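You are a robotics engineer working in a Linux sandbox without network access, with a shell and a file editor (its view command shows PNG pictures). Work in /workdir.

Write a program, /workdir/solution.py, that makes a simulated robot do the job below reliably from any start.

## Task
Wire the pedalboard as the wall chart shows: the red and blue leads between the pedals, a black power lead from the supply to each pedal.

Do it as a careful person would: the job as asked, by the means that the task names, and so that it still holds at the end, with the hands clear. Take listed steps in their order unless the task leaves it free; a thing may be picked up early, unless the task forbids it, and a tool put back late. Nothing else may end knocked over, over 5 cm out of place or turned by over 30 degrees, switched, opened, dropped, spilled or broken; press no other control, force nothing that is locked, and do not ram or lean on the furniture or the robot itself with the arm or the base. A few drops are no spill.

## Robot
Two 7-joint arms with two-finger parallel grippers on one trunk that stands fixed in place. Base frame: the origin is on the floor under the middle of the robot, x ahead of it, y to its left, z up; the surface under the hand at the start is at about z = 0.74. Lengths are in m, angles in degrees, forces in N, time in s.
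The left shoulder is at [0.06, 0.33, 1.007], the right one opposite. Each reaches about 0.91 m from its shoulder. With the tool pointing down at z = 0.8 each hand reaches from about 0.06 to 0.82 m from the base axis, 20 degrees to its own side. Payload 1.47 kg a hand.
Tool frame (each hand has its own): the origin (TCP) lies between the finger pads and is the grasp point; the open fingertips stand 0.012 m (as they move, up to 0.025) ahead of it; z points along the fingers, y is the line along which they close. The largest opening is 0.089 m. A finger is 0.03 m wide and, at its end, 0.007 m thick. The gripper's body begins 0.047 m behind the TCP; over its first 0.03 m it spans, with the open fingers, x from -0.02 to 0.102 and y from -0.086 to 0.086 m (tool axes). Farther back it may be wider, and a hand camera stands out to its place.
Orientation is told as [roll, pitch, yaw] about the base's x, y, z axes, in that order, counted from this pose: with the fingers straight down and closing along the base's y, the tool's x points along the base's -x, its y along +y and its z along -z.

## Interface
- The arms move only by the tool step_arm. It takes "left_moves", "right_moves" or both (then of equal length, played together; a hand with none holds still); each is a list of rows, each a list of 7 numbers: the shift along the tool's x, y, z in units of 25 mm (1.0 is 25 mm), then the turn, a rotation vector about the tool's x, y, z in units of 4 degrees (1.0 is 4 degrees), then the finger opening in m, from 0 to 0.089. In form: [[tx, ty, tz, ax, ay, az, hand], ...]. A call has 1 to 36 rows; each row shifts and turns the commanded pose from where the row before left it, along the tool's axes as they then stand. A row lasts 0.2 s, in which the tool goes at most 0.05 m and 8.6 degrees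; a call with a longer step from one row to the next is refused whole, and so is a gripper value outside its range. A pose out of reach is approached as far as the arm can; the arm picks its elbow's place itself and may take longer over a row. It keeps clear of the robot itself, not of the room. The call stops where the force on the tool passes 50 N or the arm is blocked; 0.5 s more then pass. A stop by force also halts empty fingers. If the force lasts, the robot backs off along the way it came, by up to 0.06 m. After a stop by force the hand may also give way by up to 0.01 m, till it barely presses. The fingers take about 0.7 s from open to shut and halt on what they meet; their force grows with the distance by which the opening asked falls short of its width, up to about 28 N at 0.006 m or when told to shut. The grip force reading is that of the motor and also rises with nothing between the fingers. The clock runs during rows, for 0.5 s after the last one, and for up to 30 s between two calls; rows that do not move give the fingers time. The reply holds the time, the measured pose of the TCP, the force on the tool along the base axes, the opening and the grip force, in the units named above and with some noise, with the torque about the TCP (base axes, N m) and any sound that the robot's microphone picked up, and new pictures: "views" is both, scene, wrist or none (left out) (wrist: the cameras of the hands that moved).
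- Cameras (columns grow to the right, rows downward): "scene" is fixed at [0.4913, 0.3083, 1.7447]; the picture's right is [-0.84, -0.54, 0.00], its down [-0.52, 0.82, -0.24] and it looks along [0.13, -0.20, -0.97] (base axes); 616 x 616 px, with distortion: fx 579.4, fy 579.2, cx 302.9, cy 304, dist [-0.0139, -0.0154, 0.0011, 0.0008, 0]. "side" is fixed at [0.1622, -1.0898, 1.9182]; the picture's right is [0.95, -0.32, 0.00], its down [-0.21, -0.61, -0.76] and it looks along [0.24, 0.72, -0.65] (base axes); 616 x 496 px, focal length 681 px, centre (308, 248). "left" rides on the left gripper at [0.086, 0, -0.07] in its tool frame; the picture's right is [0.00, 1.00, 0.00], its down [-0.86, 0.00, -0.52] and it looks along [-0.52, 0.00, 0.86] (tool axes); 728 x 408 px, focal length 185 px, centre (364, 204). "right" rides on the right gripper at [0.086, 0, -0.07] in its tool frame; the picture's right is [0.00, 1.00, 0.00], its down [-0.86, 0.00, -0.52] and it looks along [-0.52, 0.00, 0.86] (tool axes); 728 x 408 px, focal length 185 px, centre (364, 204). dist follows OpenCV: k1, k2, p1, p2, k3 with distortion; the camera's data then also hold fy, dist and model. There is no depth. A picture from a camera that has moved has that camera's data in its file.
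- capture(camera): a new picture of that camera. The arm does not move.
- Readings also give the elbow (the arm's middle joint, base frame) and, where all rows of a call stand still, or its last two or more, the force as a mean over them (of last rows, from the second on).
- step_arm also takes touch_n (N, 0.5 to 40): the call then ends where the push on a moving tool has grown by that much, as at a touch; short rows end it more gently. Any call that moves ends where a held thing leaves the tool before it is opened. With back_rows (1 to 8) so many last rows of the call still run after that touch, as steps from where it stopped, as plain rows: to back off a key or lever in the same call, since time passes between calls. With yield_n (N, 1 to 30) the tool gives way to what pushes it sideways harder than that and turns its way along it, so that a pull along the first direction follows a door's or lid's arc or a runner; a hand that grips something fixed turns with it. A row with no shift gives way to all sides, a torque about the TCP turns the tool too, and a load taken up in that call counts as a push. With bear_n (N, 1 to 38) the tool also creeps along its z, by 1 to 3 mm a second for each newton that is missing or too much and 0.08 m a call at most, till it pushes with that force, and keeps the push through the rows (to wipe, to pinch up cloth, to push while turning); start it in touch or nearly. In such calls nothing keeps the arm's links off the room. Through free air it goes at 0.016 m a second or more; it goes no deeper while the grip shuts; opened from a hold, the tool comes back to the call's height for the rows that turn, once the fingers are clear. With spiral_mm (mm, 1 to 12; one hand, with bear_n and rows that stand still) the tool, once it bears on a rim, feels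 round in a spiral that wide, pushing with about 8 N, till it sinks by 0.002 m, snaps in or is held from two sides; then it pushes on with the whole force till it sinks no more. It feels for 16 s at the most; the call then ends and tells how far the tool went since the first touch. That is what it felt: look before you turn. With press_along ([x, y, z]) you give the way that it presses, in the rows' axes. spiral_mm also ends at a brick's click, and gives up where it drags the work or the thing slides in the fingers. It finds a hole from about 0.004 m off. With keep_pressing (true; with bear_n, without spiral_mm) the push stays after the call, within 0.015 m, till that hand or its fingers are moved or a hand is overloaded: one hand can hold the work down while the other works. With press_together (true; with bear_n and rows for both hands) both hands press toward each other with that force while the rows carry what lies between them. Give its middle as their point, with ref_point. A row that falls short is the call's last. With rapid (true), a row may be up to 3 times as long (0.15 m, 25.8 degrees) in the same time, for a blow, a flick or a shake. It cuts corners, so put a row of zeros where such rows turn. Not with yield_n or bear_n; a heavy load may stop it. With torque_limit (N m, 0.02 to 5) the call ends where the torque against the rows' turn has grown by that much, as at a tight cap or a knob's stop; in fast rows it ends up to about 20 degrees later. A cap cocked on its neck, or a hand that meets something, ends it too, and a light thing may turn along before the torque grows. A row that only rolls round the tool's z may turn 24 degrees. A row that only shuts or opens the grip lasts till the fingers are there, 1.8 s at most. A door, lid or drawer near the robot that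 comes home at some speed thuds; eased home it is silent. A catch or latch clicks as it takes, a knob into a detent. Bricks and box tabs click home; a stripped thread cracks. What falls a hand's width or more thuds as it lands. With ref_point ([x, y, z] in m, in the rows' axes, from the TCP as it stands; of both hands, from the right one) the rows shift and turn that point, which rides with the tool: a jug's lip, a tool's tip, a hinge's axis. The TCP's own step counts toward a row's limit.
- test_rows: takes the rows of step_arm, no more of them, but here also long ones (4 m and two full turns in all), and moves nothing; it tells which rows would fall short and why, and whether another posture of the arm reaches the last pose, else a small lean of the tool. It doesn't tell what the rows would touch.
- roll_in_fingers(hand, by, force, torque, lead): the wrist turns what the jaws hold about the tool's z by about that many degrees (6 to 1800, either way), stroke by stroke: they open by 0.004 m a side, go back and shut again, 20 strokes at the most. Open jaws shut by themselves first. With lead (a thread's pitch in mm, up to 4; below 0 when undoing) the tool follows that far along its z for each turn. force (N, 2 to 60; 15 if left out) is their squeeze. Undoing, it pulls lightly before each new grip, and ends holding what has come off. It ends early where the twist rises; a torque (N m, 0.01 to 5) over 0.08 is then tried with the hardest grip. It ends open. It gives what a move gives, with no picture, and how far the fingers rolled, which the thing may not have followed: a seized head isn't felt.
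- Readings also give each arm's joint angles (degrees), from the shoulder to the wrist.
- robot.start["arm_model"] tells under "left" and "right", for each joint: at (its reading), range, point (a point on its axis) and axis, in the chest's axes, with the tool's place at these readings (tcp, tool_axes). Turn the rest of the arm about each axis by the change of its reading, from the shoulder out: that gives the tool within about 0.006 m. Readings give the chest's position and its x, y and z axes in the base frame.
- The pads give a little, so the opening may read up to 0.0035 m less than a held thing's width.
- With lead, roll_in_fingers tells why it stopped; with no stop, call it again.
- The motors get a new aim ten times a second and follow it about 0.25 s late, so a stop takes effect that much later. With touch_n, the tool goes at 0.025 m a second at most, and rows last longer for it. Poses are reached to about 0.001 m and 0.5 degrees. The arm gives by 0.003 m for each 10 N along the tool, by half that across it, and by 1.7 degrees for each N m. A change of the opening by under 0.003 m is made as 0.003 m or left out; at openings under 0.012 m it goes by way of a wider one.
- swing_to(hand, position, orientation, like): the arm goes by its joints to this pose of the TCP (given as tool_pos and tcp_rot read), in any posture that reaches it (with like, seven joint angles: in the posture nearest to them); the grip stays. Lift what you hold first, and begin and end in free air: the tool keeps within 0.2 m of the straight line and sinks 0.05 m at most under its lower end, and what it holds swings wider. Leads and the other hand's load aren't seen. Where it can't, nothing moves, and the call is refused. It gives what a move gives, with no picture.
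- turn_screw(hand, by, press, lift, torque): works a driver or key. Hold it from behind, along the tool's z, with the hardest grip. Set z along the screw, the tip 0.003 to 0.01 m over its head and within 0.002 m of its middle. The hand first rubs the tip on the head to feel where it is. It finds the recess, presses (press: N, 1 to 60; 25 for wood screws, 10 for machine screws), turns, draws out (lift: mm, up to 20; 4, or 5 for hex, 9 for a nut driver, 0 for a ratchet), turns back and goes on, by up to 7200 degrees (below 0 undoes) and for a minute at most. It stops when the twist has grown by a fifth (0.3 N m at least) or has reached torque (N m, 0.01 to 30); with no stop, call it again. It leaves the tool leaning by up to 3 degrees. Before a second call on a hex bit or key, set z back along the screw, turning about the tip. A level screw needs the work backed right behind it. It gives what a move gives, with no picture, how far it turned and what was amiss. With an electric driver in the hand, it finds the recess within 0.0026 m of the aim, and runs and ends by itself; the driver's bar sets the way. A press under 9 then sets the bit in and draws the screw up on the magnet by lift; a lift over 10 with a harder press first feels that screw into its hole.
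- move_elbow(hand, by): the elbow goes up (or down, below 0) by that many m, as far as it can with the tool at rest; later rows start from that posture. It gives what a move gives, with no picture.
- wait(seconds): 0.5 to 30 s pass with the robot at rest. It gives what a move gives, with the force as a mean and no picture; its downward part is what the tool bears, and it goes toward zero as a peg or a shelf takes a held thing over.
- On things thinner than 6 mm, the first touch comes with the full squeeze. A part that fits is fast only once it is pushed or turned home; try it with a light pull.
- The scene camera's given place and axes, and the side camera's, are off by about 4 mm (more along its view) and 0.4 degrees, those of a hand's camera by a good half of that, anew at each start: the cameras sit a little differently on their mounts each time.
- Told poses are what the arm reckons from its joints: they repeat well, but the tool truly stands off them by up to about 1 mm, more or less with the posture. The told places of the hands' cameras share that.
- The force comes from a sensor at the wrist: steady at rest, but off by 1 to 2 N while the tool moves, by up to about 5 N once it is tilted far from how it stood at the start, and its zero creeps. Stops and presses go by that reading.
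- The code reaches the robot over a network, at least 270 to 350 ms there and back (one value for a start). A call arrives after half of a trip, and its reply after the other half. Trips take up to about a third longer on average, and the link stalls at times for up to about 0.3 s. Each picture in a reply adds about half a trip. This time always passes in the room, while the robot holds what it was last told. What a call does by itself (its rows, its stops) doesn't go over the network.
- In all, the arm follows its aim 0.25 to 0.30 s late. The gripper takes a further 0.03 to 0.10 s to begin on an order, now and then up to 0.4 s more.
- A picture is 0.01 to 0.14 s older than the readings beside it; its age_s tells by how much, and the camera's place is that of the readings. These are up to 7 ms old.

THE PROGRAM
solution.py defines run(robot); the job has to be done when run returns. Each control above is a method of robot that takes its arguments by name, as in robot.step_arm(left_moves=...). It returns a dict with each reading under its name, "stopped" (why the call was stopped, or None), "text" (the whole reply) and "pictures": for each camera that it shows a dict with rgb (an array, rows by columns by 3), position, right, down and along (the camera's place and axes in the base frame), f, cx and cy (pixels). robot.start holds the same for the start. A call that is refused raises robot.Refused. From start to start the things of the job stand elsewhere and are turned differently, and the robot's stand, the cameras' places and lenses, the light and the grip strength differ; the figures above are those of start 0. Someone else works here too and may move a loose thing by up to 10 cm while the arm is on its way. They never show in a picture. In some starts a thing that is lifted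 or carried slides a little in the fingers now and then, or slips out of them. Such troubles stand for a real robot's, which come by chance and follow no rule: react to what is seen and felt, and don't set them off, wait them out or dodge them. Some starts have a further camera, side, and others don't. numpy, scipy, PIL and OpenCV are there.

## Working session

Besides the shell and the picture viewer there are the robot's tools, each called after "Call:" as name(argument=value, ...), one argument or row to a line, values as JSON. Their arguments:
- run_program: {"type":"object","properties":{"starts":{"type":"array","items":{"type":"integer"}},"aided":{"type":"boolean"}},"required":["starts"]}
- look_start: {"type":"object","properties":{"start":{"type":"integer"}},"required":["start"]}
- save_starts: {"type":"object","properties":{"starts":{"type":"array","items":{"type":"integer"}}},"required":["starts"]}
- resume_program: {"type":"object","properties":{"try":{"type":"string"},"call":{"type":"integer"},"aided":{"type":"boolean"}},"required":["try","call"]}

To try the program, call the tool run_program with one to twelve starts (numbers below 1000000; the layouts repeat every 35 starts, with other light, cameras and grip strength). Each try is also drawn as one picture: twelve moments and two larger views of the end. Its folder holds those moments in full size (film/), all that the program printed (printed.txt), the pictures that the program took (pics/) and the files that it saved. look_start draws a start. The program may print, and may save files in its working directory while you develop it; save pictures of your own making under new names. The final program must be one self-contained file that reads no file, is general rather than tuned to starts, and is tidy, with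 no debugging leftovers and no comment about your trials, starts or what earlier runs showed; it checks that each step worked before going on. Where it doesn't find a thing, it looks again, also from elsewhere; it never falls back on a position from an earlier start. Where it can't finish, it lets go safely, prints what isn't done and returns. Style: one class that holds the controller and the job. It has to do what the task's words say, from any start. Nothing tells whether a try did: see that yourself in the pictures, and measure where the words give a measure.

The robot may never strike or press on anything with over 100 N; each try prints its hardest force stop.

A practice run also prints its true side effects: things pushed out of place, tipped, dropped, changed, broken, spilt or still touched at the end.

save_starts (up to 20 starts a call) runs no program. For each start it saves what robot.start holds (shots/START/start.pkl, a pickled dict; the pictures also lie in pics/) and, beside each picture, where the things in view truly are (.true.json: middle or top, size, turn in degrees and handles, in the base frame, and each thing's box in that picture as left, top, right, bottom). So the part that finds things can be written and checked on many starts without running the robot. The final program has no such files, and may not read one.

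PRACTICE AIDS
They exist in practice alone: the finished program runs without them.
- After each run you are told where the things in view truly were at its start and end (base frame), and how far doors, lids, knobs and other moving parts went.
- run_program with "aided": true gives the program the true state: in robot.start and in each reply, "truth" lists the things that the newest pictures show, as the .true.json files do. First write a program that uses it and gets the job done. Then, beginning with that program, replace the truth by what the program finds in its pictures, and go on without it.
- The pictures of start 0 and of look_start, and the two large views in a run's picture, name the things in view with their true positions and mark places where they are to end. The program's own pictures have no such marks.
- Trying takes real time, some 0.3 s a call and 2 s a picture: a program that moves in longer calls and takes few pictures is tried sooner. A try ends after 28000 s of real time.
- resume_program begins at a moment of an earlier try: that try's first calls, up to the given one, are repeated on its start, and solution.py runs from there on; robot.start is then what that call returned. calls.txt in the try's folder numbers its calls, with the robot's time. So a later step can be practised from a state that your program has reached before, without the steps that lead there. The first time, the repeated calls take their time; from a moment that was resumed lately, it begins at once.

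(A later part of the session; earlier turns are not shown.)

```bash
cd /workdir && cat src/d_job*
```

```text
    # ------------------------------------------------------------------ looking round

    def lookouts(self, distance, shift, height=0.213, pitch=5, yaws=(180, -180)):
        """Poses from which the two hands' cameras see the board and the table before it."""
        left = min(0.17, 0.3 - self.board[1])
        return {"left": [self.before_board(distance, shift + left, height, pitch, yaws[0])],
                "right": [self.before_board(distance, shift - 0.2, height, pitch, yaws[1])]}

    def unfold(self):
        """Takes the hands apart, turning the way that their last joints allow, and home."""
        paths = {}
        for hand, side in SIDE.items():
            yaw = self.aim[hand][5]
            paths[hand] = [np.array([0.46, 0.2 * side, 1.02, 0, 0, yaw + 45 * np.sign(180 * side - yaw)])]
        self.move(paths)
        return self.go_home()

    def calibrate(self):
        """Finds the board, and the hand cameras' mounting errors from two opposite views of it."""
        self.go_home()
        distance, shift = ((0.05, -0.03), (0.1, -0.08), (0.02, 0.0))[next(self.looks) % 3]
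        views = self.look(self.lookouts(distance, shift, 0.17, 20))
        views += self.look(self.lookouts(distance + 0.035, shift, 0.185, 15, (40, -10)))
        self.fit_board(views, calibrate=True)
        self.back_wall = self.board[0] + BEHIND_BOARD
        self.note("calibrated", self.board, *self.mounts.values())
        return True

    def survey(self):
        """Updates the board's pose and the maps of the table; gives the plugs that are part way in."""
        self.go_home()
        self.opening = dict.fromkeys(SIDE, WIDE)
        back, shift = ((-0.02, -0.02), (0, 0), (0.03, -0.04))[next(self.looks) % 3]
        over = self.look(self.lookouts(0.1, shift))
        self.fit_board(over)
        before = self.look(self.lookouts(0.19 + back, shift - 0.08))
        part_way = self.check_sockets(over)
        self.table = self.colour_maps(over + before, (self.board[0] - 0.45, -0.5), (self.board[0] + 0.05, 0.56))
        return part_way

    def gap_of(self, socket, spot):
        return FACE - local(self.board, spot)[0] - PLUGS[socket.colour]["half"]

    def check_sockets(self, views):
        """Takes back sockets whose plug has come loose; gives the plugs that are only part way in."""
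        maps = self.colour_maps(views, self.board[:2] - 0.3, self.board[:2] + 0.3, SOCKET_HEIGHT)
        part_way = {}
        for socket in self.tries:
            spot, score = self.find_in_socket(maps, socket)
            if score < -0.15 or (score > 0.45 and self.gap_of(socket, spot) > SEATED_GAP + 0.003):
                self.seated.discard(socket)
            if socket not in self.seated and score > (-0.1 if socket in self.caught else 0.45):
                part_way[socket] = spot
        self.note("sockets", self.board, *["%.0f/%.2f" % (1e3 * self.gap_of(s, self.find_in_socket(maps, s)[0]), self.find_in_socket(maps, s)[1]) for s in self.tries])
        return part_way

    # ------------------------------------------------------------------ choosing a plug

    def choose_patch_plugs(self, socket, partner):
        plugs = self.find_plugs(self.table, socket.colour)
        if partner in self.seated:
            anchor = self.before_board(0.015, partner.y, 0)
            return [plug for plug, _ in plugs if math.dist(plug[:2], anchor[:2]) < 0.23][:1]
        plugs = [plug for plug, score in plugs[:2] if score > 0.6 * plugs[0][1]]
        return sorted(plugs, key=lambda plug: abs(local(self.board, plug[:3])[1] - socket.y + 0.05))

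    def blanks_at(self, pose):
        return sum(math.dist(pose[:2], blank[:2]) < 0.02 for blank in self.blanks)

    def rate_power_plugs(self, facing=None):
        """The black plugs on the table, each with its cable and a merit for being a true plug."""
        for plug, score in self.find_plugs(self.table, "black", facing):
            cable, seen = self.trace(self.table, "black", plug)
            yield plug, cable, 2 * min(score, 0.7) + seen.mean() - 0.7 * self.blanks_at(plug)

    def choose_first_end(self):
        """The plug at the right end of a loose power lead.

        Leads near the board go first, and so does a plug that a finished lead would lie across."""
        options = []
        for plug, cable, merit in self.rate_power_plugs():
            x, y, _ = local(self.board, plug[:3])
            merit += 0.4 * ramp(merit, 2.0, 2.3) * ramp(math.dist((x, y), (FACE - 0.08, -0.15)), 0.12, 0.05)
            merit += 3 * cable[:, 0].mean() + 0.5 * ramp(cable[-1, 1] - plug[1], 0, 0.3)
            options.append((merit - np.interp(y, (-0.55, -0.45, -0.17, 0.1), (0.8, 0, 0, 1.5)), plug))
        self.note("merits", *["(%d %d) %.2f" % (*(1e3 * p[:2]), m) for m, p in sorted(options, key=lambda o: -o[0])])
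        return [max(options, key=lambda option: option[0])[1]] if options else []

    def choose_second_end(self, socket, partner):
        """The loose plug of the power lead that sits in partner, going by where it was and by its cable."""
        anchor, known, options = self.before_board(0.02, partner.y, 0), self.whereabouts[socket], []
        rivals = [pose for key, pose in self.whereabouts.items() if key not in {socket, *self.seated}]
        for plug, cable, merit in self.rate_power_plugs(known[5]):
            (ahead, left, _), away = local(known, plug[:3]), math.dist(plug[:2], known[:2])
            merit += 2.5 * ramp(math.hypot(ahead + 0.005, 2 * left), 0.06, 0.01)
            merit += ramp(math.dist(cable[-1, :2], anchor[:2]), 0.15, 0.05)
            merit -= 3 * (any(math.dist(plug[:2], other[:2]) < 0.011 for other in self.strangers)
                          or any(math.dist(plug[:2], other[:2]) < min(away, 0.08) for other in rivals))
            options.append((merit - ramp(away, 0.15, 0.35), plug))
        self.note("merits", *["(%d %d) %.2f" % (*(1e3 * p[:2]), m) for m, p in sorted(options, key=lambda o: -o[0])])
        merit, plug = max(options, key=lambda option: option[0], default=(0.0, None))
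        if merit > (2.0 if self.blanks_at(known) else 2.7):
            self.whereabouts[socket] = plug
            return [plug]
        self.crowded |= any(math.dist(known[:2], other[:2]) < 0.035 for other in self.strangers + rivals)
        return [self.find_cable(self.table, known) if self.crowded else known]

    def power_plugs_in_front(self):
        """Black plugs that lie where the patch leads will hang over them."""
        plugs = [plug for plug, score in self.find_plugs(self.table, "black") if score > 0.55]
        spots = [local(self.board, plug[:3]) for plug in plugs]
        return [plug for plug, (x, y, _) in zip(plugs, spots)
                if FACE - x < 0.065 and -0.12 < y < 0.25 and not self.blanks_at(plug)]

    # ------------------------------------------------------------------ planning a grip and a way

    @staticmethod
    def hold_for(hand, colour, turn=180, lean=0.0):
        """A hold on the rear of a plug's body that keeps the fingertips off the table it lies on.

        Turned by 180 degrees, the hand has its camera on the side of the tip; it leans to the rear."""
        height = 0.0015 + 0.015 * math.sin(math.radians(lean)) - PLUGS[colour]["radius"]
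        grip = compose(np.array([-0.006, 0, height, 0, -lean, 0]), np.array([0, 0, FINGERTIP, 0, 0, turn]))
        return Hold(hand, colour, grip)

    def hold_to_insert(self, socket):
        return self.hold_for(socket.hand, socket.colour, lean=6 * ramp(self.stretch(socket), 0.695, 0.725))

    def stretch(self, socket):
        """How far the socket is from the shoulder of the arm that plugs it."""
        x, y = self.before_board(0.02, socket.y, 0)[:2]
        return math.dist((x, SIDE[socket.hand] * y), SHOULDER)

    @staticmethod
    def hand_at(hold, plug):
        """The pose of the hand when the plug that it holds has this pose."""
        pose = compose(plug, hold.grip)
        return np.r_[pose[:5], wrap(pose[5], 180 * SIDE[hold.hand])]

    def in_range(self, hand, pose):
        """Whether the hand reaches a pose, with its last joint in range and its camera off the walls."""
        ahead, outward = pose[:2] * [1, SIDE[hand]] - SHOULDER
        joint = SIDE[hand] * pose[5] - math.degrees(math.atan2(outward, ahead))
        return (math.hypot(ahead, outward) < REACH and 35 < joint < (345 if hand == "left" else 322)
                and pose[1] + np.interp(pose[5], (185, 235), (0.06, 0.11)) < LEFT_WALL
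                and pose[0] + np.interp(abs(wrap(pose[5])), (90, 135), (0.06, 0.11)) < self.back_wall)

    def clear_roll(self, hold, plug):
        """The least roll round the plug with which the hand stays off the board, if any."""
        ahead, aside, over = CAMERA_HOUSING
        hull = [(x, side * (AJAR / 2 + thick), height) for side in (1, -1)
                for x in (-0.015, 0, 0.015) for height, thick in FINGER_FLANK]
        hull = np.r_[hull, grid((-ahead, -ahead / 2), (-aside, aside), [over])] - [0, 0, FINGERTIP]
        boxes = self.solids()
        for roll in (0, 4, -4, 8, -8, 12, -12):
            hand = self.hand_at(hold, np.r_[plug[:3], roll, plug[4:]])
            points = local(self.board, place(hand, hull))[:, None]
            if np.maximum(boxes[:, 0] - points, points - boxes[:, 1]).max(2).min() > 0.003:
                return roll
        return None

    def on_bend(self, anchor, bend, height):
        """The pose of a patch lead's free plug when the cable bends by that angle from its socket."""
        reach = 0.2 * np.exp(1j * np.radians(bend) * np.linspace(-0.3, 1.2, 40).clip(0, 1)).mean()
        return self.before_board(reach.real, anchor.y - reach.imag, height, 0, self.board[5] + 180 + bend)

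    def clutter(self, pose, points):
        """How much of the table at these points round a pose is covered by leads."""
        return sum(self.read_map(self.table, colour, place(pose, points)[None]).mean() for colour in PLUGS)

    def free_spot(self, plug, socket):
        """A pose for a plug, well before the board and toward its hand's side, with little round it."""
        y = local(self.board, plug[:3])[1] - plug[1]
        y += np.clip(plug[1], *((0.05, 0.32) if socket.hand == "left" else (-0.14, -0.04)))
        height, heading = PLUGS[socket.colour]["radius"], 90 * np.sign(wrap(plug[5]))
        spots = [self.before_board(distance, y + shift, height, 0, heading)
                 for distance, shift in grid(np.arange(0.14, 0.225, 0.01), (-0.02, 0, 0.02))]
        room = grid(np.linspace(-0.036, 0.036, 13), np.linspace(-0.024, 0.024, 17), [0])
        return min(spots, key=lambda spot: self.clutter(spot, room) + 0.5 * math.dist(spot[:2], plug[:2]))

    def way_for(self, plug, socket, partner, direct):
        """Poses that take a plug, without straining its lead, toward the socket if direct, else
        to a spot on the table from which it can be taken there."""
        way = [shifted(plug, up=0.02), np.r_[place(plug, [-0.02, 0, 0.07]), 0, 0, plug[5]]]
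        if socket.colour != "black" and partner in self.seated:
            bend = wrap(plug[5] - self.board[5] - 180, 60 * np.sign(partner.y - local(self.board, plug[:3])[1]))
            goal = (120 if direct else 55) * np.sign(partner.y - socket.y)
            bends = np.linspace(bend, goal, math.ceil(abs(goal - bend) / 40) + 1)[1:]
            way += [self.on_bend(partner, angle, 0.07) for angle in bends]
            return way if direct else way + [self.on_bend(partner, goal, PATCH["radius"])]
        if not direct:
            spot = self.free_spot(plug, socket)
            return way + [shifted(spot, up=0.063), spot]
        if socket.colour != "black":
            return way + [self.before_board(0.125, socket.y - 0.09, 0.21, 0, 55)]
        return way

    def plan(self, plugs, socket, partner, aside):
        """Chooses a plug and a hold, and tells whether the plug can go straight to the socket.

        For that the hand's camera has to be on the side of the tip, where it is over the board,
        and a power plug has to be gripped upright."""
        options = [(hold, False) for hold in self.plain_holds(socket.hand, socket.colour)]
        if not aside:
            options.insert(0, (self.hold_to_insert(socket), True))
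        for (hold, direct), plug in itertools.product(options, plugs):
            roll, way = self.clear_roll(hold, plug), self.way_for(plug, socket, partner, direct)
            if ((roll == 0 if direct and socket.colour == "black" else roll is not None)
                    and all(self.in_range(hold.hand, self.hand_at(hold, pose)) for pose in [plug] + way)):
                return plug, hold, direct
        self.crowded = True
        raise Setback(f"the {socket.colour} plug cannot be gripped where it lies")

    def plain_holds(self, first, colour):
        hands = sorted(SIDE, key=lambda hand: hand != first)
        return [self.hold_for(hand, colour, turn) for hand in hands for turn in (0, 180)]

    # ------------------------------------------------------------------ picking up and carrying

    def measure_plug(self, plug, hold, tipped):
        """Looks at the plug from close by, from its side and along it.

        A patch plug is tipped onto its tip by a cable that comes down from a socket."""
        hand, colour = hold.hand, hold.colour
        self.opening[hand] = AJAR
        above = np.r_[self.hand_at(hold, plug)[:2], TABLE + 0.1, 0, 0, self.hand_at(hold, plug)[5]]
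        asides = [above + [0, 0, 0, 0, 0, turn] for turn in (-90, 90)]
        asides = sorted((pose for pose in asides if self.in_range(hand, pose)),
                        key=lambda pose: abs(abs(pose[5]) - 170))
        views = [self.look({hand: [pose]})[0] for pose in asides[:1] + [above]]
        maps = self.colour_maps(views, plug[:2] - 0.09, plug[:2] + 0.09)
        for seen, score in self.find_plugs(maps, colour, plug[5]):
            ahead, left, _ = local(plug, seen[:3])
            if score > 0.45 and abs(ahead) < 0.025 and abs(left) < 0.012 and abs(wrap(seen[5] - plug[5])) < 30:
                break
        else:
            self.crowded = self.blanks_at(plug) > 0
            self.blanks.append(plug)
            raise Setback(f"the {colour} plug is no longer there")
        if colour == "black":
            seen = self.find_front(views[0], seen)
        elif tipped:
            seen += [0, 0, 0.0018, 0, 7.5, 0]
        self.note("fits", plug, seen, score)
        roll = self.clear_roll(hold, seen)
        if roll is None:
            self.crowded = True
            raise Setback(f"the {colour} plug lies too close to the board")
        return seen + [0, 0, 0, roll, 0, 0]

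    def pick_up(self, plug, hold):
        """Grips the plug's body with the fingertips just off the table, or over a cable beside it."""
        hand, colour = hold.hand, hold.colour
        dip = (AJAR / 2 + 0.007) * abs(math.sin(math.radians(plug[3])))
        goal = shifted(self.hand_at(hold, plug), up=max(dip - 0.0007, 0))
< truncated lines 256-337 >
... = self.whereabouts[partner] = min(followers, key=lambda option: option[0])[1]
                excess = max(math.dist(follower[:2], anchor[:2]) - 0.455, follower[1] - 0.36)
                self.note("follower", follower, excess)
                if excess < 0:
                    return
                stride = excess + 0.012
        self.blanks.append(self.way_back[0])
        raise Setback("no plug was seen to follow the black lead")

    def pull_clear(self, plug, socket):
        """Parts a crowded plug from its neighbours: takes its cable close by, where there is room
        for the fingers, and draws it out. A power plug that crowds a patch plug goes in its stead."""
        colour = socket.colour
        for other, score in self.find_plugs(self.table, "black") if colour != "black" else ():
            if score > 0.5 and math.dist(other[:2], plug[:2]) < 0.045:
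                plug, colour = other, "black"
                break
        beside = grid(np.linspace(-0.021, 0.021, 8), np.outer((-1, 1), np.arange(0.007, 0.02, 0.003)).flat, [0])
        options = []
        for spot, seen in list(zip(*self.trace(self.table, colour, plug)))[3:30]:
            (x, y, height), length = local(self.board, spot[:3]), math.dist(spot[:2], plug[:2])
            out = self.before_board(FACE - x if FACE - x > 0.13 else 0.13 + 0.6 * length, y, height, 0, spot[5])
            way = [spot, out, shifted(out, ahead=-0.06)]
            cost = self.clutter(spot, beside) + 2.5 * length + 0.1 * self.blanks_at(spot)
            options += [(cost, length, hold, way) for hold in self.plain_holds(socket.hand, colour)
                        if seen and all(self.in_range(hold.hand, self.hand_at(hold, pose))
                                        and self.clear_roll(hold, pose) == 0 for pose in way)][:1]
        if not options:
            return False
        _, length, hold, way = min(options, key=lambda option: option[0])
        self.note("pull", plug, way[0], hold.hand, len(options))
        try:
            end = self.drag_cable(hold, way)
        except Setback:
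            self.blanks.append(way[0])
            raise
        toward = unit(plug[:2] - end)
        heading = math.degrees(math.atan2(toward[1], toward[0]))
        self.whereabouts[self.socket] = np.r_[end + length * toward, plug[2], 0, 0, heading]
        return True

    def drag_cable(self, hold, way):
        """Grips a cable at the first pose and drags it gently through the others; gives where it ends."""
        hand = hold.hand
        low, *way = (self.hand_at(hold, pose) for pose in way)
        self.make_room(hand)
        self.opening[hand] = LOOSE
        try:
            self.move({hand: [shifted(low, up=0.12), shifted(low, up=0.02)]}, step=0.03)
            self.move({hand: [shifted(low, up=-0.001)]}, step=0.003, free=False, touch_n=4)
            self.note("pulling", self.pose(hand) - low)
            width = self.grip(hand, 0.0)
            self.note("pulling", width)
            if width < 0.001:
                raise Setback(f"the fingers missed the {hold.colour} cable")
            self.move({hand: [shifted(low, up=0.012)]})
            self.move({hand: [shifted(pose, up=0.012) for pose in way]}, step=0.003, free=False, touch_n=3)
            self.note("pulled", self.pose(hand) - way[-1], self.now[hand + "_grip_width"])
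            if self.now["stopped"]:
                self.move({hand: [self.aim[hand] + np.r_[0.02 * unit((low - self.aim[hand])[:2]), 0, 0, 0, 0]]})
            return self.pose(hand)[:2]
        finally:
            self.let_go(hand)

    # ------------------------------------------------------------------ plugging in

    def at_socket(self, socket, depth, height=SOCKET_HEIGHT):
        """A plug's pose with its tip that deep in the socket, rolled toward a far shoulder."""
        plug = PLUGS[socket.colour]
        pose = self.before_board(plug["half"] + plug["pin"] - depth, socket.y, height, 0, self.board[5])
        pose[3] = -20 * SIDE[socket.hand] * ramp(self.stretch(socket), 0.67, 0.71)
        return pose

    def bring_over(self, socket):
        """Takes the hand to a spot over and before the socket, and checks the board from there."""
        for _ in range(3):
            ready = self.at_socket(socket, -0.015, 0.09)
            self.carry([ready], step=0.03, views="wrist")
            self.fit_board(self.views_of(self.now))
            self.note("refit", self.board, self.at_socket(socket, -0.015, 0.09) - ready)
            if math.dist(ready[:3], self.at_socket(socket, -0.015, 0.09)[:3]) < 0.015:
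                return ready
        raise Setback("the board does not stay in one place")

    def held(self, pose):
        """The pose of the plug in a hand that has this pose."""
        return compose(pose, inverse(self.hold.grip))

    def progress(self, socket):
        """How deep the plug is in the socket, and how far left and up of it, going by the hand."""
        self.note("at", (1e3 * local(self.at_socket(socket, 0), self.held(self.pose(socket.hand))[:3])).round(1), self.force(socket.hand), self.now.get("heard") or "", (self.now["stopped"] or "")[28:60])
        return local(self.at_socket(socket, 0), self.held(self.pose(socket.hand))[:3])

    def push(self, socket, plug, depth, step=0.05, **options):
        """Aims the plug, from this pose, straight on to that depth."""
        mouth = self.at_socket(socket, 0)
        goal = np.r_[place(mouth, [depth, *local(mouth, plug[:3])[1:]]), plug[3:]]
        self.carry([goal], step=step, free=False, **options)

    def find_mouth(self, socket):
        """Brings the tip into the socket, feeling round for it where it meets the rim."""
        hand, idle = socket.hand, self.force(socket.hand)
        self.push(socket, self.held(self.aim[hand]), PLUGS[socket.colour]["pin"] + 0.003, 0.003, touch_n=5)
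        depth = self.progress(socket)[0]
        if depth < 0.005 and socket not in self.seated:
            self.play({hand: [[0.0] * 7] * 3}, bear_n=6, spiral_mm=6, press_along=[1, 0, 0])
            self.aim[hand] = self.pose(hand) - np.r_[self.force(hand) - idle, 0, 0, 0] / STIFFNESS
            if self.progress(socket)[0] < min(depth + 0.0015, 0.003) and socket not in self.seated:
                raise Setback(f"the plug did not find {socket.name}")

    def slide_in(self, socket):
        """Levels a plug whose tip is in the mouth, and slides a patch plug in up to the catch.

        The hand stands higher or lower than planned mostly because the plug is tilted in it."""
        plug, (depth, left, up) = PLUGS[socket.colour], self.progress(socket)
        level = shifted(self.at_socket(socket, depth), left=left, up=0.25 * up)
        level[4] = -math.degrees(0.75 * up / (plug["half"] + 0.9 * plug["pin"]))
        self.carry([level], free=False)
        if plug is PATCH:
            self.push(socket, level, plug["pin"], 0.003, touch_n=7)
            if self.progress(socket)[0] < 0.006:
                raise Setback(f"the plug binds in the mouth of {socket.name}")

    def hold_board(self, socket):
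        """Sets the idle hand, shut, on a top where there are no controls; gives it and its idle force.

        That hand has its camera turned outward, away from the other hand and the back wall."""
        if socket.hand == "left":
            hand, x, y = "right", -0.022, np.clip(socket.y - 0.19, -0.21, -0.155)
        else:
            hand, x, y = "left", 0.009, 0.03 if socket.y < -0.17 else 0.085
        top = self.before_board(FACE - x, y, TOP, 0, self.board[5])
        top[3:5] = -10 * SIDE[hand], -20 * ramp(math.dist(top[:2] * [1, SIDE[hand]], SHOULDER), 0.66, 0.76)
        touch = self.hand_at(Hold(hand, None, np.array([0, 0, FINGERTIP, 0, 0, 270 * SIDE[hand]])), top)
        self.opening[hand] = 0.0
        self.move({hand: [touch + [0, 0, height, 0, 0, 0] for height in (0.1, 0.015)]})
        idle = self.force(hand)
        self.move({hand: [touch - [0, 0, 0.01, 0, 0, 0]]}, step=0.004, free=False, touch_n=4)
        if not self.now["stopped"]:
            raise Setback(f"the {hand} hand did not find the top of the board")
        return hand, idle

    def bear_down(self, hand, idle):
        for _ in range(3):
            lack = 24 - (self.force(hand) - idle)[2]
            if lack > 5:
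                self.move({hand: [self.aim[hand] - np.array([0.26, 0, 1, 0, 0, 0]) * lack / 2000]}, free=False)
        self.note("holding", self.force(hand))

    def press_home(self, socket):
        """Takes the plug past the catch with short, firm pushes, while the board is held.

        The arm sags under such a push, which would jam the pin; so it is aimed a little upward."""
        if socket in self.seated:
            return
        holder = self.hold_board(socket)
        plug, straight = PLUGS[socket.colour], self.held(self.pose(socket.hand))
        for share in plug["pushes"]:
            if socket not in self.seated:
                self.bear_down(*holder)
                depth = self.progress(socket)[0]
                goal = max(depth + share * plug["catch"], plug["pin"]) + 0.006
                self.push(socket, straight, depth - 0.003)
                self.push(socket, straight - plug["sag"] * SAG, goal)
                self.push(socket, straight, self.progress(socket)[0])

    def insert(self, socket):
        """Plugs the held plug in. Where that fails it is drawn out again, unless the catch holds it."""
        self.carry([self.at_socket(socket, -0.013), self.at_socket(socket, -0.008)], step=0.015)
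        self.way_back.append(self.at_socket(socket, -0.015))
        self.whereabouts[socket] = self.at_socket(socket, -0.025, PLUGS[socket.colour]["radius"])
        self.find_mouth(socket)
        if socket not in self.seated:
            self.slide_in(socket)
        self.press_home(socket)
        if socket not in self.seated:
            pull = PLUGS[socket.colour]["pull"]
            self.push(socket, self.held(self.aim[socket.hand]), -0.01, 0.003, touch_n=pull)
            self.note("drawn", self.progress(socket))
            if self.now["stopped"]:
                self.caught.add(socket)
                self.way_back = []
            raise Setback(f"the plug did not snap into {socket.name}")
        self.way_back = []

    # ------------------------------------------------------------------ the job

    def make_room(self, hand):
        self.move({idle: [HOME[idle][0]] for idle in SIDE if idle != hand})

    def connect(self, socket, partner):
        """One try at plugging one end of a lead into a socket; partner is the other end's socket.

        At the outset, power plugs that lie close before the sockets are moved out of the way."""
        in_front = self.power_plugs_in_front() if sum(self.tries.values()) <= 4 and not self.seated else []
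        if in_front:
            plugs, (partner, socket) = in_front, WIRING[-1]
        elif socket.colour != "black":
            plugs = self.choose_patch_plugs(socket, partner)
        elif partner in self.seated:
            plugs = self.choose_second_end(socket, partner)
        else:
            plugs = self.choose_first_end()
        crowded, self.crowded = self.crowded, False
        if not plugs:
            raise Setback(f"no loose {socket.colour} plug is in sight")
        if not (crowded and self.pull_clear(plugs[0], socket)):
            self.fetch(*self.plan(plugs, socket, partner, aside=bool(in_front)), socket, partner)

    def fetch(self, plug, hold, direct, socket, partner):
        """Picks a plug up and, if direct, plugs it in; else lays it down in a better place."""
        self.note("plan", plug, hold.hand, hold.grip[3:].round(1), direct)
        self.make_room(hold.hand)
        try:
            plug = self.measure_plug(plug, hold, tipped=partner in self.seated)
            self.pick_up(plug, hold)
            way = self.way_for(plug, socket, partner, direct)
            if direct:
                self.way_back = [plug] + way
                self.carry(way, step=0.03)
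                if socket.colour == "black" and partner not in self.seated:
                    self.tug(socket, partner)
                self.way_back.append(self.bring_over(socket))
                self.insert(socket)
            else:
                self.way_back = [plug] + way[:2]
                self.ease(way[:-1])
                self.way_back = way[:-3:-1]
        finally:
            self.let_go(hold.hand)

    def finish(self, socket, spot):
        """Grips a plug that stands in its socket, levels it and presses it home.

        One that already looked home and cannot be pressed any farther has no snap left to give."""
        hand, plug = socket.hand, PLUGS[socket.colour]
        self.hold = self.hold_to_insert(socket)
        self.caught.discard(socket)
        self.make_room(hand)
        self.opening[hand] = LOOSE
        try:
            self.bring_over(socket)
            gap = self.gap_of(socket, spot)
            depth = plug["pin"] - max(gap, plug["catch"])
            self.pick_up(self.at_socket(socket, depth) - [0, 0, 0.0013, 0, 3, 0], self.hold)
            self.caught.add(socket)
            self.carry([self.at_socket(socket, depth)], free=False)
            self.press_home(socket)
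            if gap < SEATED_GAP:
                self.seated.add(socket)
        finally:
            self.let_go(hand)

    def advance(self):
        """Looks at the table and works at the first open socket; tells whether the work is over."""
        part_way = self.survey()
        for lead in WIRING:
            socket, partner = sorted(lead, key=lambda socket: socket in self.seated)
            if socket not in self.seated:
                if self.tries[socket] == TRIES:
                    break
                self.socket = socket
                self.tries[socket] += 1
                self.note("socket", socket.name)
                if socket in part_way:
                    self.finish(socket, part_way[socket])
                else:
                    self.connect(socket, partner)
                return False
        return True

    def repeat(self, step, times):
        """Does a step till it tells that it is done, going on after setbacks."""
        for _ in range(times):
            try:
                if step():
                    return True
            except (Setback, self.robot.Refused) as setback:
                print(f"Setback: {setback}")
                self.note("SETBACK", str(setback)[:110])
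        return False

    def work(self):
        ready = self.repeat(self.unfold, 2) and self.repeat(self.calibrate, 4)
        checked = ready and self.repeat(self.advance, 60)
        self.repeat(self.go_home, 3)
        missing = [socket.name for lead in WIRING for socket in lead if socket not in self.seated]
        if missing:
            print("Not done: no plug is home in", ", ".join(missing))
        else:
            print("All ten plugs are home." if checked else "Not done: the last check of the plugs.")
```

```bash
cd /workdir && sed -n 250,345p src/d_job.py
```

```text
    def pick_up(self, plug, hold):
        """Grips the plug's body with the fingertips just off the table, or over a cable beside it."""
        hand, colour = hold.hand, hold.colour
        dip = (AJAR / 2 + 0.007) * abs(math.sin(math.radians(plug[3])))
        goal = shifted(self.hand_at(hold, plug), up=max(dip - 0.0007, 0))
        self.move({hand: [shifted(goal, up=0.05)]}, step=0.025)
        self.move({hand: [goal]}, step=0.003, free=False, touch_n=4)
        self.note("landed", goal, self.pose(hand) - goal)
        if local(goal, self.pose(hand)[:3])[2] > 0.0035:
            self.crowded = True
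            raise Setback(f"the fingers landed on something beside the {colour} plug")
        for second in (False, True):
            if second:
                self.grip(hand, AJAR)
                self.move({hand: [shifted(goal, up=0.003)]})
            width = self.grip(hand, 0.0)
            self.note("grasp", plug, width)
            if -0.0015 < width - 2 * PLUGS[colour]["radius"] < 0.001:
                ahead, _, up = local(plug, self.pose(hand)[:3])
                self.hold = hold._replace(grip=np.r_[ahead, 0, up, hold.grip[3:]])
                return
        self.crowded = width > 2 * PLUGS[colour]["radius"]
        if not self.crowded:
            self.blanks.append(plug)
        raise Setback(f"the grip on the {colour} plug is {1000 * width:.1f} mm wide")

    def carry(self, poses, **options):
        """Takes the held plug through these poses, and checks that it is still there."""
        hand, colour = self.hold.hand, self.hold.colour
        try:
            self.move({hand: [self.hand_at(self.hold, pose) for pose in poses]}, **options)
        finally:
            if self.now[hand + "_grip_width"] < 2 * PLUGS[colour]["radius"] - 0.003:
                plug = self.held(self.pose(hand))
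                self.whereabouts[self.socket] = np.r_[plug[:2], TABLE + PLUGS[colour]["radius"], 0, 0, plug[5]]
                self.way_back = []
                raise Setback(f"the {colour} plug slipped out of the fingers")

    def ease(self, poses):
        """Carries the held plug slowly, and gives up where it is held back, as by a snagged cable."""
        self.carry(poses, step=0.003, free=False, touch_n=3)
        self.note("eased", self.force(self.hold.hand), (self.now["stopped"] or "")[28:60])
        if self.now["stopped"]:
            self.crowded = True
            raise Setback(f"the {self.hold.colour} plug is held back")

    def let_go(self, hand):
        """Lays a plug that is still held down at the end of its way back, and lifts the open hand."""
        way, self.way_back = self.way_back[::-1], []
        try:
            if way[1:]:
                self.carry(way[:-1], step=0.02, free=False)
            if way:
                self.carry(way[-1:], step=0.003, free=False, touch_n=4)
                self.whereabouts[self.socket] = way[-1]
        finally:
            if self.opening[hand] == 0:
                self.grip(hand, LOOSE)
            for low in sorted(SIDE, key=lambda other: other != hand):
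                self.rise(low)

    def tug(self, socket, partner):
        """Draws the held power lead to the right till the left camera sees which plug follows, and
        that plug lies within reach of the left hand and of the socket."""
        def watch():
            views = self.views_of({**self.now, **self.robot.capture(camera="left")})
            return self.colour_maps(views, (self.board[0] - 0.45, -0.2), (self.board[0] + 0.05, 0.56))

        self.move({"left": self.lookouts(0.19, -0.08)["left"]})
        anchor, plug, before, stride = self.before_board(0.02, socket.y, 0), self.way_back[-1], watch(), 0.05
        for _ in range(7):
            plug = plug - [0, stride, 0, 0, 0, 0]
            if plug[1] < -0.46 or not self.in_range(socket.hand, self.hand_at(self.hold, plug)):
                break
            self.ease([plug])
            followers, self.strangers, stride = [], [], 0.04
            for other, score in self.find_plugs(watch(), "black", 90):
                near = other[:3] + 0.002 * grid((-1, 0, 1), (-1, 0, 1), [0])
                earlier = self.plug_scores(before, "black", near, other[5]).max()
                span = math.dist(other[:2], plug[:2])
                self.note("watch", other, score, earlier, math.dist(other[:2], plug[:2]))
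                if earlier > score - 0.15:
                    self.strangers.append(other)
                elif score - max(earlier, 0) > 0.3 and -0.07 < span - SPAN < 0.05:
                    followers.append((abs(span - SPAN) - 0.05 * score, other))
            if followers:
                follower = self.whereabouts[partner] = min(followers, key=lambda option: option[0])[1]
                excess = max(math.dist(follower[:2], anchor[:2]) - 0.455, follower[1] - 0.36)
                self.note("follower", follower, excess)
                if excess < 0:
                    return
                stride = excess + 0.012
        self.blanks.append(self.way_back[0])
        raise Setback("no plug was seen to follow the black lead")
```

```bash
cd /workdir && cat src/a_head.py src/a_init.py src/c_move.py src/slip.py src/dev1.py
```

```text
"""Wires the pedalboard: two patch leads between the pedals, then a power lead to each pedal.

Before each plug the hand cameras survey the board and the table. One hand picks the plug up and
feels it into its socket while the other holds the board. A plug counts as home once it has
snapped in and for as long as the surveys still show it there.
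"""
import collections
import itertools
import math

import cv2
import numpy as np
from scipy.ndimage import map_coordinates
from scipy.spatial.transform import Rotation

# A pose is [x, y, z, roll, pitch, yaw] in m and degrees. A hand's own axes are x ahead (away
# from its camera), y left, z up; a plug's x points to its tip; the board's x points from the
# sockets to its back, with the origin on the table under its middle.
TABLE = 0.74
TOOL = np.diag([-1.0, 1.0, -1.0])
SIDE = {"left": 1, "right": -1}
SHOULDER = np.array([0.06, 0.33])
REACH = 0.7
LEFT_WALL = 0.485
BEHIND_BOARD = 0.09                              # free room from the board's middle to the back wall
FINGERTIP = 0.025
FINGER_FLANK = ((0.0, 0.007), (0.012, 0.01), (0.025, 0.013), (0.046, 0.018), (0.054, 0.025),
                (0.061, 0.032), (0.075, 0.04))   # height over the tip, thickness there
CAMERA_HOUSING = (0.102, 0.04, 0.072)            # ahead, to each side, over the fingertips
LOOSE, AJAR, WIDE = 0.021, 0.024, 0.089

# Where each hand waits, with joint angles that keep the elbow in from the wall on the left.
HOME = {"left": (np.array([0.58, 0.31, 0.98, 0, 0, 180]), [69, 45, -91, 100, 46, 83, -29]),
        "right": (np.array([0.58, -0.38, 0.98, 0, 0, -180]), [-25, 10, 21, 103, -4, 67, -2])}

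# The board: each unit's box, and a mix of red, green and blue in which the unit stands out.
FACE, TOP = -0.060, 0.062
UNITS = {
    "tuner": (np.array([[FACE, 0.1280, 0.0242], [0.054, 0.2285, 0.062]]), (-0.3, 0.0, 1.0)),
    "compressor": (np.array([[FACE, 0.010, 0.0242], [0.054, 0.110, 0.062]]), (-1.0, 1.0, 0.0)),
    "overdrive": (np.array([[FACE, -0.1082, 0.0242], [0.054, -0.008, 0.062]]), (1.0, -1.3, 0.0)),
    "supply": (np.array([[FACE, -0.236, 0.0242], [0.019, -0.1285, 0.062]]), (-1.0, 0.0, 0.3)),
}
BOARD_SOLIDS = np.array([
    [[-0.061, -0.250, 0.0], [0.063, 0.247, 0.025]],    # base
    [[FACE, -0.237, 0.02], [0.055, 0.229, 0.063]],     # units
    [[-0.040, -0.108, 0.06], [0.050, 0.229, 0.078]],   # knobs and switches
])
BOARD_SHADOW = np.array([[-0.078, -0.25, 0.0], [0.063, 0.247, 0.007]])
SOCKET_HEIGHT = 0.042

# The wall chart, one lead a line in working order. A socket has its y on the board, the colour
# of its lead and the hand that plugs it.
Socket = collections.namedtuple("Socket", "name y colour hand")
WIRING = (
    (Socket("tuner OUT", 0.1453, "red", "left"), Socket("compressor IN", 0.0931, "red", "left")),
    (Socket("compressor OUT", 0.0269, "blue", "left"), Socket("overdrive IN", -0.025, "blue", "left")),
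    (Socket("supply 3", -0.2164, "black", "right"), Socket("tuner 9V", 0.1785, "black", "left")),
    (Socket("supply 2", -0.182, "black", "right"), Socket("compressor 9V", 0.06, "black", "left")),
    (Socket("supply 1", -0.1477, "black", "right"), Socket("overdrive 9V", -0.058, "black", "left")),
)

# Plugs: the body's radius and half length; the pin's length and the last stretch of it that a
# socket's catch resists; the share of that stretch which each push in turn goes for; the share of
# SAG that a push makes up for; the pull beyond which the plug is left standing part way in.
PATCH = dict(radius=0.007, half=0.015, pin=0.030, catch=0.012, pushes=(1.0, 0.5, 0.5), sag=1.0, pull=6)
POWER = dict(radius=0.006, half=0.013, pin=0.009, catch=0.0045, pushes=(1.0, 0.5), sag=0.5, pull=25)
PLUGS = {"red": PATCH, "blue": PATCH, "black": POWER}
CABLE, SPAN = 0.48, 0.5                          # a power lead: its cable, and from plug to plug
SEATED_GAP = 0.0065
STIFFNESS = 2500.0
SAG = np.array([0, 0, -0.0024, 0, 1.0, 0])
CELL = 0.0015
TRIES = 12

# How a hand holds a plug: grip is the hand's pose in the plug's axes.
Hold = collections.namedtuple("Hold", "hand colour grip")


def axes_of(pose):
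    return Rotation.from_euler("xyz", pose[3:], degrees=True).as_matrix()


def place(pose, points):
    """Points given in a pose's own axes, in the base frame."""
    return np.asarray(points) @ axes_of(pose).T + pose[:3]


def local(pose, points):
    """Points of the base frame, in a pose's own axes."""
    return (np.asarray(points) - pose[:3]) @ axes_of(pose)


def compose(pose, inner):
    """A pose given in another pose's own axes, in the base frame."""
    turn = Rotation.from_matrix(axes_of(pose) @ axes_of(inner))
    return np.r_[place(pose, inner[:3]), turn.as_euler("xyz", degrees=True)]


def inverse(pose):
    turn = Rotation.from_matrix(axes_of(pose).T)
    return np.r_[local(pose, np.zeros(3)), turn.as_euler("xyz", degrees=True)]


def wrap(angle, middle=0.0):
    return (angle - middle + 180.0) % 360.0 - 180.0 + middle


def unit(vectors):
    return vectors / np.maximum(np.linalg.norm(vectors, axis=-1, keepdims=True), 1e-12)


def grid(*values):
    return np.array(list(itertools.product(*values)), float)


def sample(image, pixels):
    return map_coordinates(image, [pixels[..., 1], pixels[..., 0]], order=1)


def warp(image, pixels):
    pixels = pixels.astype(np.float32)
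    return cv2.remap(image, pixels[..., 0], pixels[..., 1], cv2.INTER_LINEAR)


def ramp(values, low, high):
    return np.clip((values - low) / (high - low), 0.0, 1.0)


def shifted(pose, ahead=0.0, left=0.0, up=0.0):
    """The pose moved along its own axes."""
    return np.r_[place(pose, [ahead, left, up]), pose[3:]]


class Setback(Exception):
    """A step did not work; the job goes on from a new look at the table."""
class PedalboardJob:
    def __init__(self, robot):
        self.robot = robot
        self.now = robot.start
        self.aim = {hand: self.pose(hand) for hand in SIDE}
        self.opening = dict.fromkeys(SIDE, WIDE)
        self.mounts = {hand: np.zeros(6) for hand in SIDE}
        self.board = self.search_board(self.views_of(robot.start))
        self.back_wall = self.board[0] + BEHIND_BOARD
        self.table = None        # colour maps of the table from the last survey
        self.socket = None       # the socket in work
        self.seated = set()
        self.caught = set()      # sockets that held on to their plug without a snap
        self.tries = collections.Counter()
        self.looks = itertools.count()
        self.whereabouts = {}    # where the plug that is meant for a socket was last known to lie
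        self.strangers = []      # black plugs that did not follow when the lead in work was tugged
        self.blanks = []         # places where a close look found no plug
        self.crowded = False     # whether the fingers found no room round the last plug
        self.hold = None
        self.way_back = []       # the poses that the held plug has been carried through

    # ------------------------------------------------------------------ moving

    def pose(self, hand):
        """The hand's pose, its yaw counted on with the last joint so that turns stay in range."""
        pose = np.r_[self.now[hand + "_tool_pos"], self.now[hand + "_tcp_rot"]]
        pose[5] = wrap(pose[5], SIDE[hand] * (self.now[hand + "_joint angles"][6] + 175))
        return pose

    def force(self, hand):
        return np.array(self.now[hand + "_wrist_force"], float)

    def rows(self, hand, waypoints, step, turn):
        rows, here = [], self.aim[hand]
        for goal in waypoints:
            way = goal - here
            count = math.ceil(max(np.linalg.norm(way[:3]) / step, np.linalg.norm(way[3:]) / turn, 1))
            for there in np.linspace(here, goal, count + 1)[1:]:
                axes = axes_of(here) @ TOOL
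                spin = Rotation.from_matrix(axes.T @ axes_of(there) @ TOOL).as_rotvec()
                row = [*((there - here)[:3] @ axes / 0.025), *(np.degrees(spin) / 4), self.opening[hand]]
                rows.append([float(value) for value in row])
                here = there
        return rows

    def play(self, moves, **options):
        """Runs the rows of each hand, and listens for a plug that snaps into its socket."""
        self.now = self.robot.step_arm(**{hand + "_moves": rows for hand, rows in moves.items()}, **options)
        if self.socket and "snap" in (self.now.get("heard") or ""):
            self.seated.add(self.socket)
        if self.now["stopped"]:
            self.aim = {hand: self.pose(hand) for hand in SIDE}

    def move(self, paths, step=0.04, turn=7.5, free=True, views="none", **options):
        """Takes each hand through its waypoints. A free move has to arrive."""
        moves = {hand: self.rows(hand, path, step, turn) for hand, path in paths.items()}
        count = max(map(len, moves.values()))
        for hand, rows in moves.items():
            rows += [[0.0] * 6 + [self.opening[hand]]] * (count - len(rows))
        for first in range(0, count, 36):
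            self.play({hand: rows[first:first + 36] for hand, rows in moves.items()},
                      views=views if first + 36 >= count else "none", **options)
            if self.now["stopped"]:
                break
        late = []
        for hand, path in paths.items():
            short = path[-1] - self.pose(hand)
            far = np.linalg.norm(short[:3]) > 0.008 or np.linalg.norm(short[3:]) > 4
            if self.now["stopped"] or (free and far):
                self.aim[hand] = self.pose(hand)
                late.append(hand)
            else:
                self.aim[hand] = path[-1] - (0.3 * short if free else 0)
        if free and late:
            raise Setback(f"the {' and '.join(late)} hand did not arrive ({self.now['stopped']})")

    def grip(self, hand, opening):
        self.opening[hand] = opening
        self.play({hand: [[0.0] * 6 + [opening]]})
        return self.now[hand + "_grip_width"]

    def look(self, paths):
        self.move(paths, views="wrist")
        return self.views_of(self.now)

    def before_board(self, distance, y, height, pitch=0.0, yaw=0.0):
        """A pose that far in front of the sockets, at that y on the board and height over the table."""
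        return np.r_[place(self.board, [FACE - distance, y, height]), 0, pitch, yaw]

    def go_home(self):
        """Swings each arm, from well over the table, into its home posture."""
        for hand, (pose, angles) in HOME.items():
            if abs(np.subtract(self.now[hand + "_joint angles"], angles)).max() > 4:
                self.rise(hand)
                self.now = self.robot.swing_to(hand=hand, position=pose[:3].tolist(),
                                               orientation=pose[3:].tolist(), like=angles)
                self.aim[hand] = self.pose(hand) if self.now["stopped"] else pose
                if self.now["stopped"]:
                    raise Setback(f"the {hand} arm was stopped ({self.now['stopped']})")
        return True

    def rise(self, hand):
        """Draws a low hand back along its fingers, then up and away from the back wall."""
        if self.aim[hand][2] < TABLE + 0.17:
            clear = shifted(self.pose(hand), up=0.04)
            above = np.r_[min(clear[0], self.back_wall - 0.15), clear[1], TABLE + 0.2, 0, 0, clear[5]]
            self.move({hand: [clear, above]}, step=0.025, free=False)


class Slippy(PedalboardJob):
    def carry(self, poses, **options):
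        hand = self.hold.hand
        if self.slips < 3 and self.way_back and options.get("free", True) and self.dice.random() < 0.11:
            self.slips += 1
            goal = self.hand_at(self.hold, poses[-1]); share = self.dice.uniform(0.3, 1.0)
            self.move({hand: [self.aim[hand] + share * (goal - self.aim[hand])]}, step=0.025)
            self.note("DROP", self.socket.name, self.held(self.pose(hand)))
            self.grip(hand, 0.03); self.grip(hand, 0.0)
            return super().carry([self.held(self.aim[hand])])
        return super().carry(poses, **options)


def run(robot):
    job = Slippy(Logged(robot))
    job.slips, job.dice = 0, np.random.default_rng(int(robot.start["pictures"]["scene"]["rgb"].sum()) % 100000)
    job.work()
    print("time", job.now["time_s"])
    def note(self, *what):
        def short(v):
            if isinstance(v, np.ndarray) and len(v) == 6:
                return "[" + " ".join("%.1f" % x for x in v * [1e3, 1e3, 1e3, 1, 1, 1]) + "]"
            return "%.4f" % v if isinstance(v, float) else str(v)
        with open("notes.txt", "a") as f:
            f.write("%d t=%.0f " % (self.robot.count, self.now["time_s"]) + " ".join(map(short, what)) + "\n")


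class Logged:
    def __init__(self, robot):
        self.inner, self.start, self.Refused, self.count = robot, robot.start, robot.Refused, 0
        self.write("start", {}, robot.start)

    def write(self, name, args, reply):
        import json
        entry = {k: v for k, v in reply.items() if k != "pictures"}
        entry.update(call=name, n=self.count, args=args, pics=list(reply.get("pictures", {})))
        with open("log.jsonl", "a") as f:
            f.write(json.dumps(entry, default=lambda v: np.asarray(v).tolist()) + "\n")

    def __getattr__(self, name):
        def call(**args):
            reply = getattr(self.inner, name)(**args)
            self.count += 1
            self.write(name, args, reply)
            return reply
        return call


def run(robot):
    job = PedalboardJob(Logged(robot))
    job.work()
    print("time", job.now["time_s"])
```

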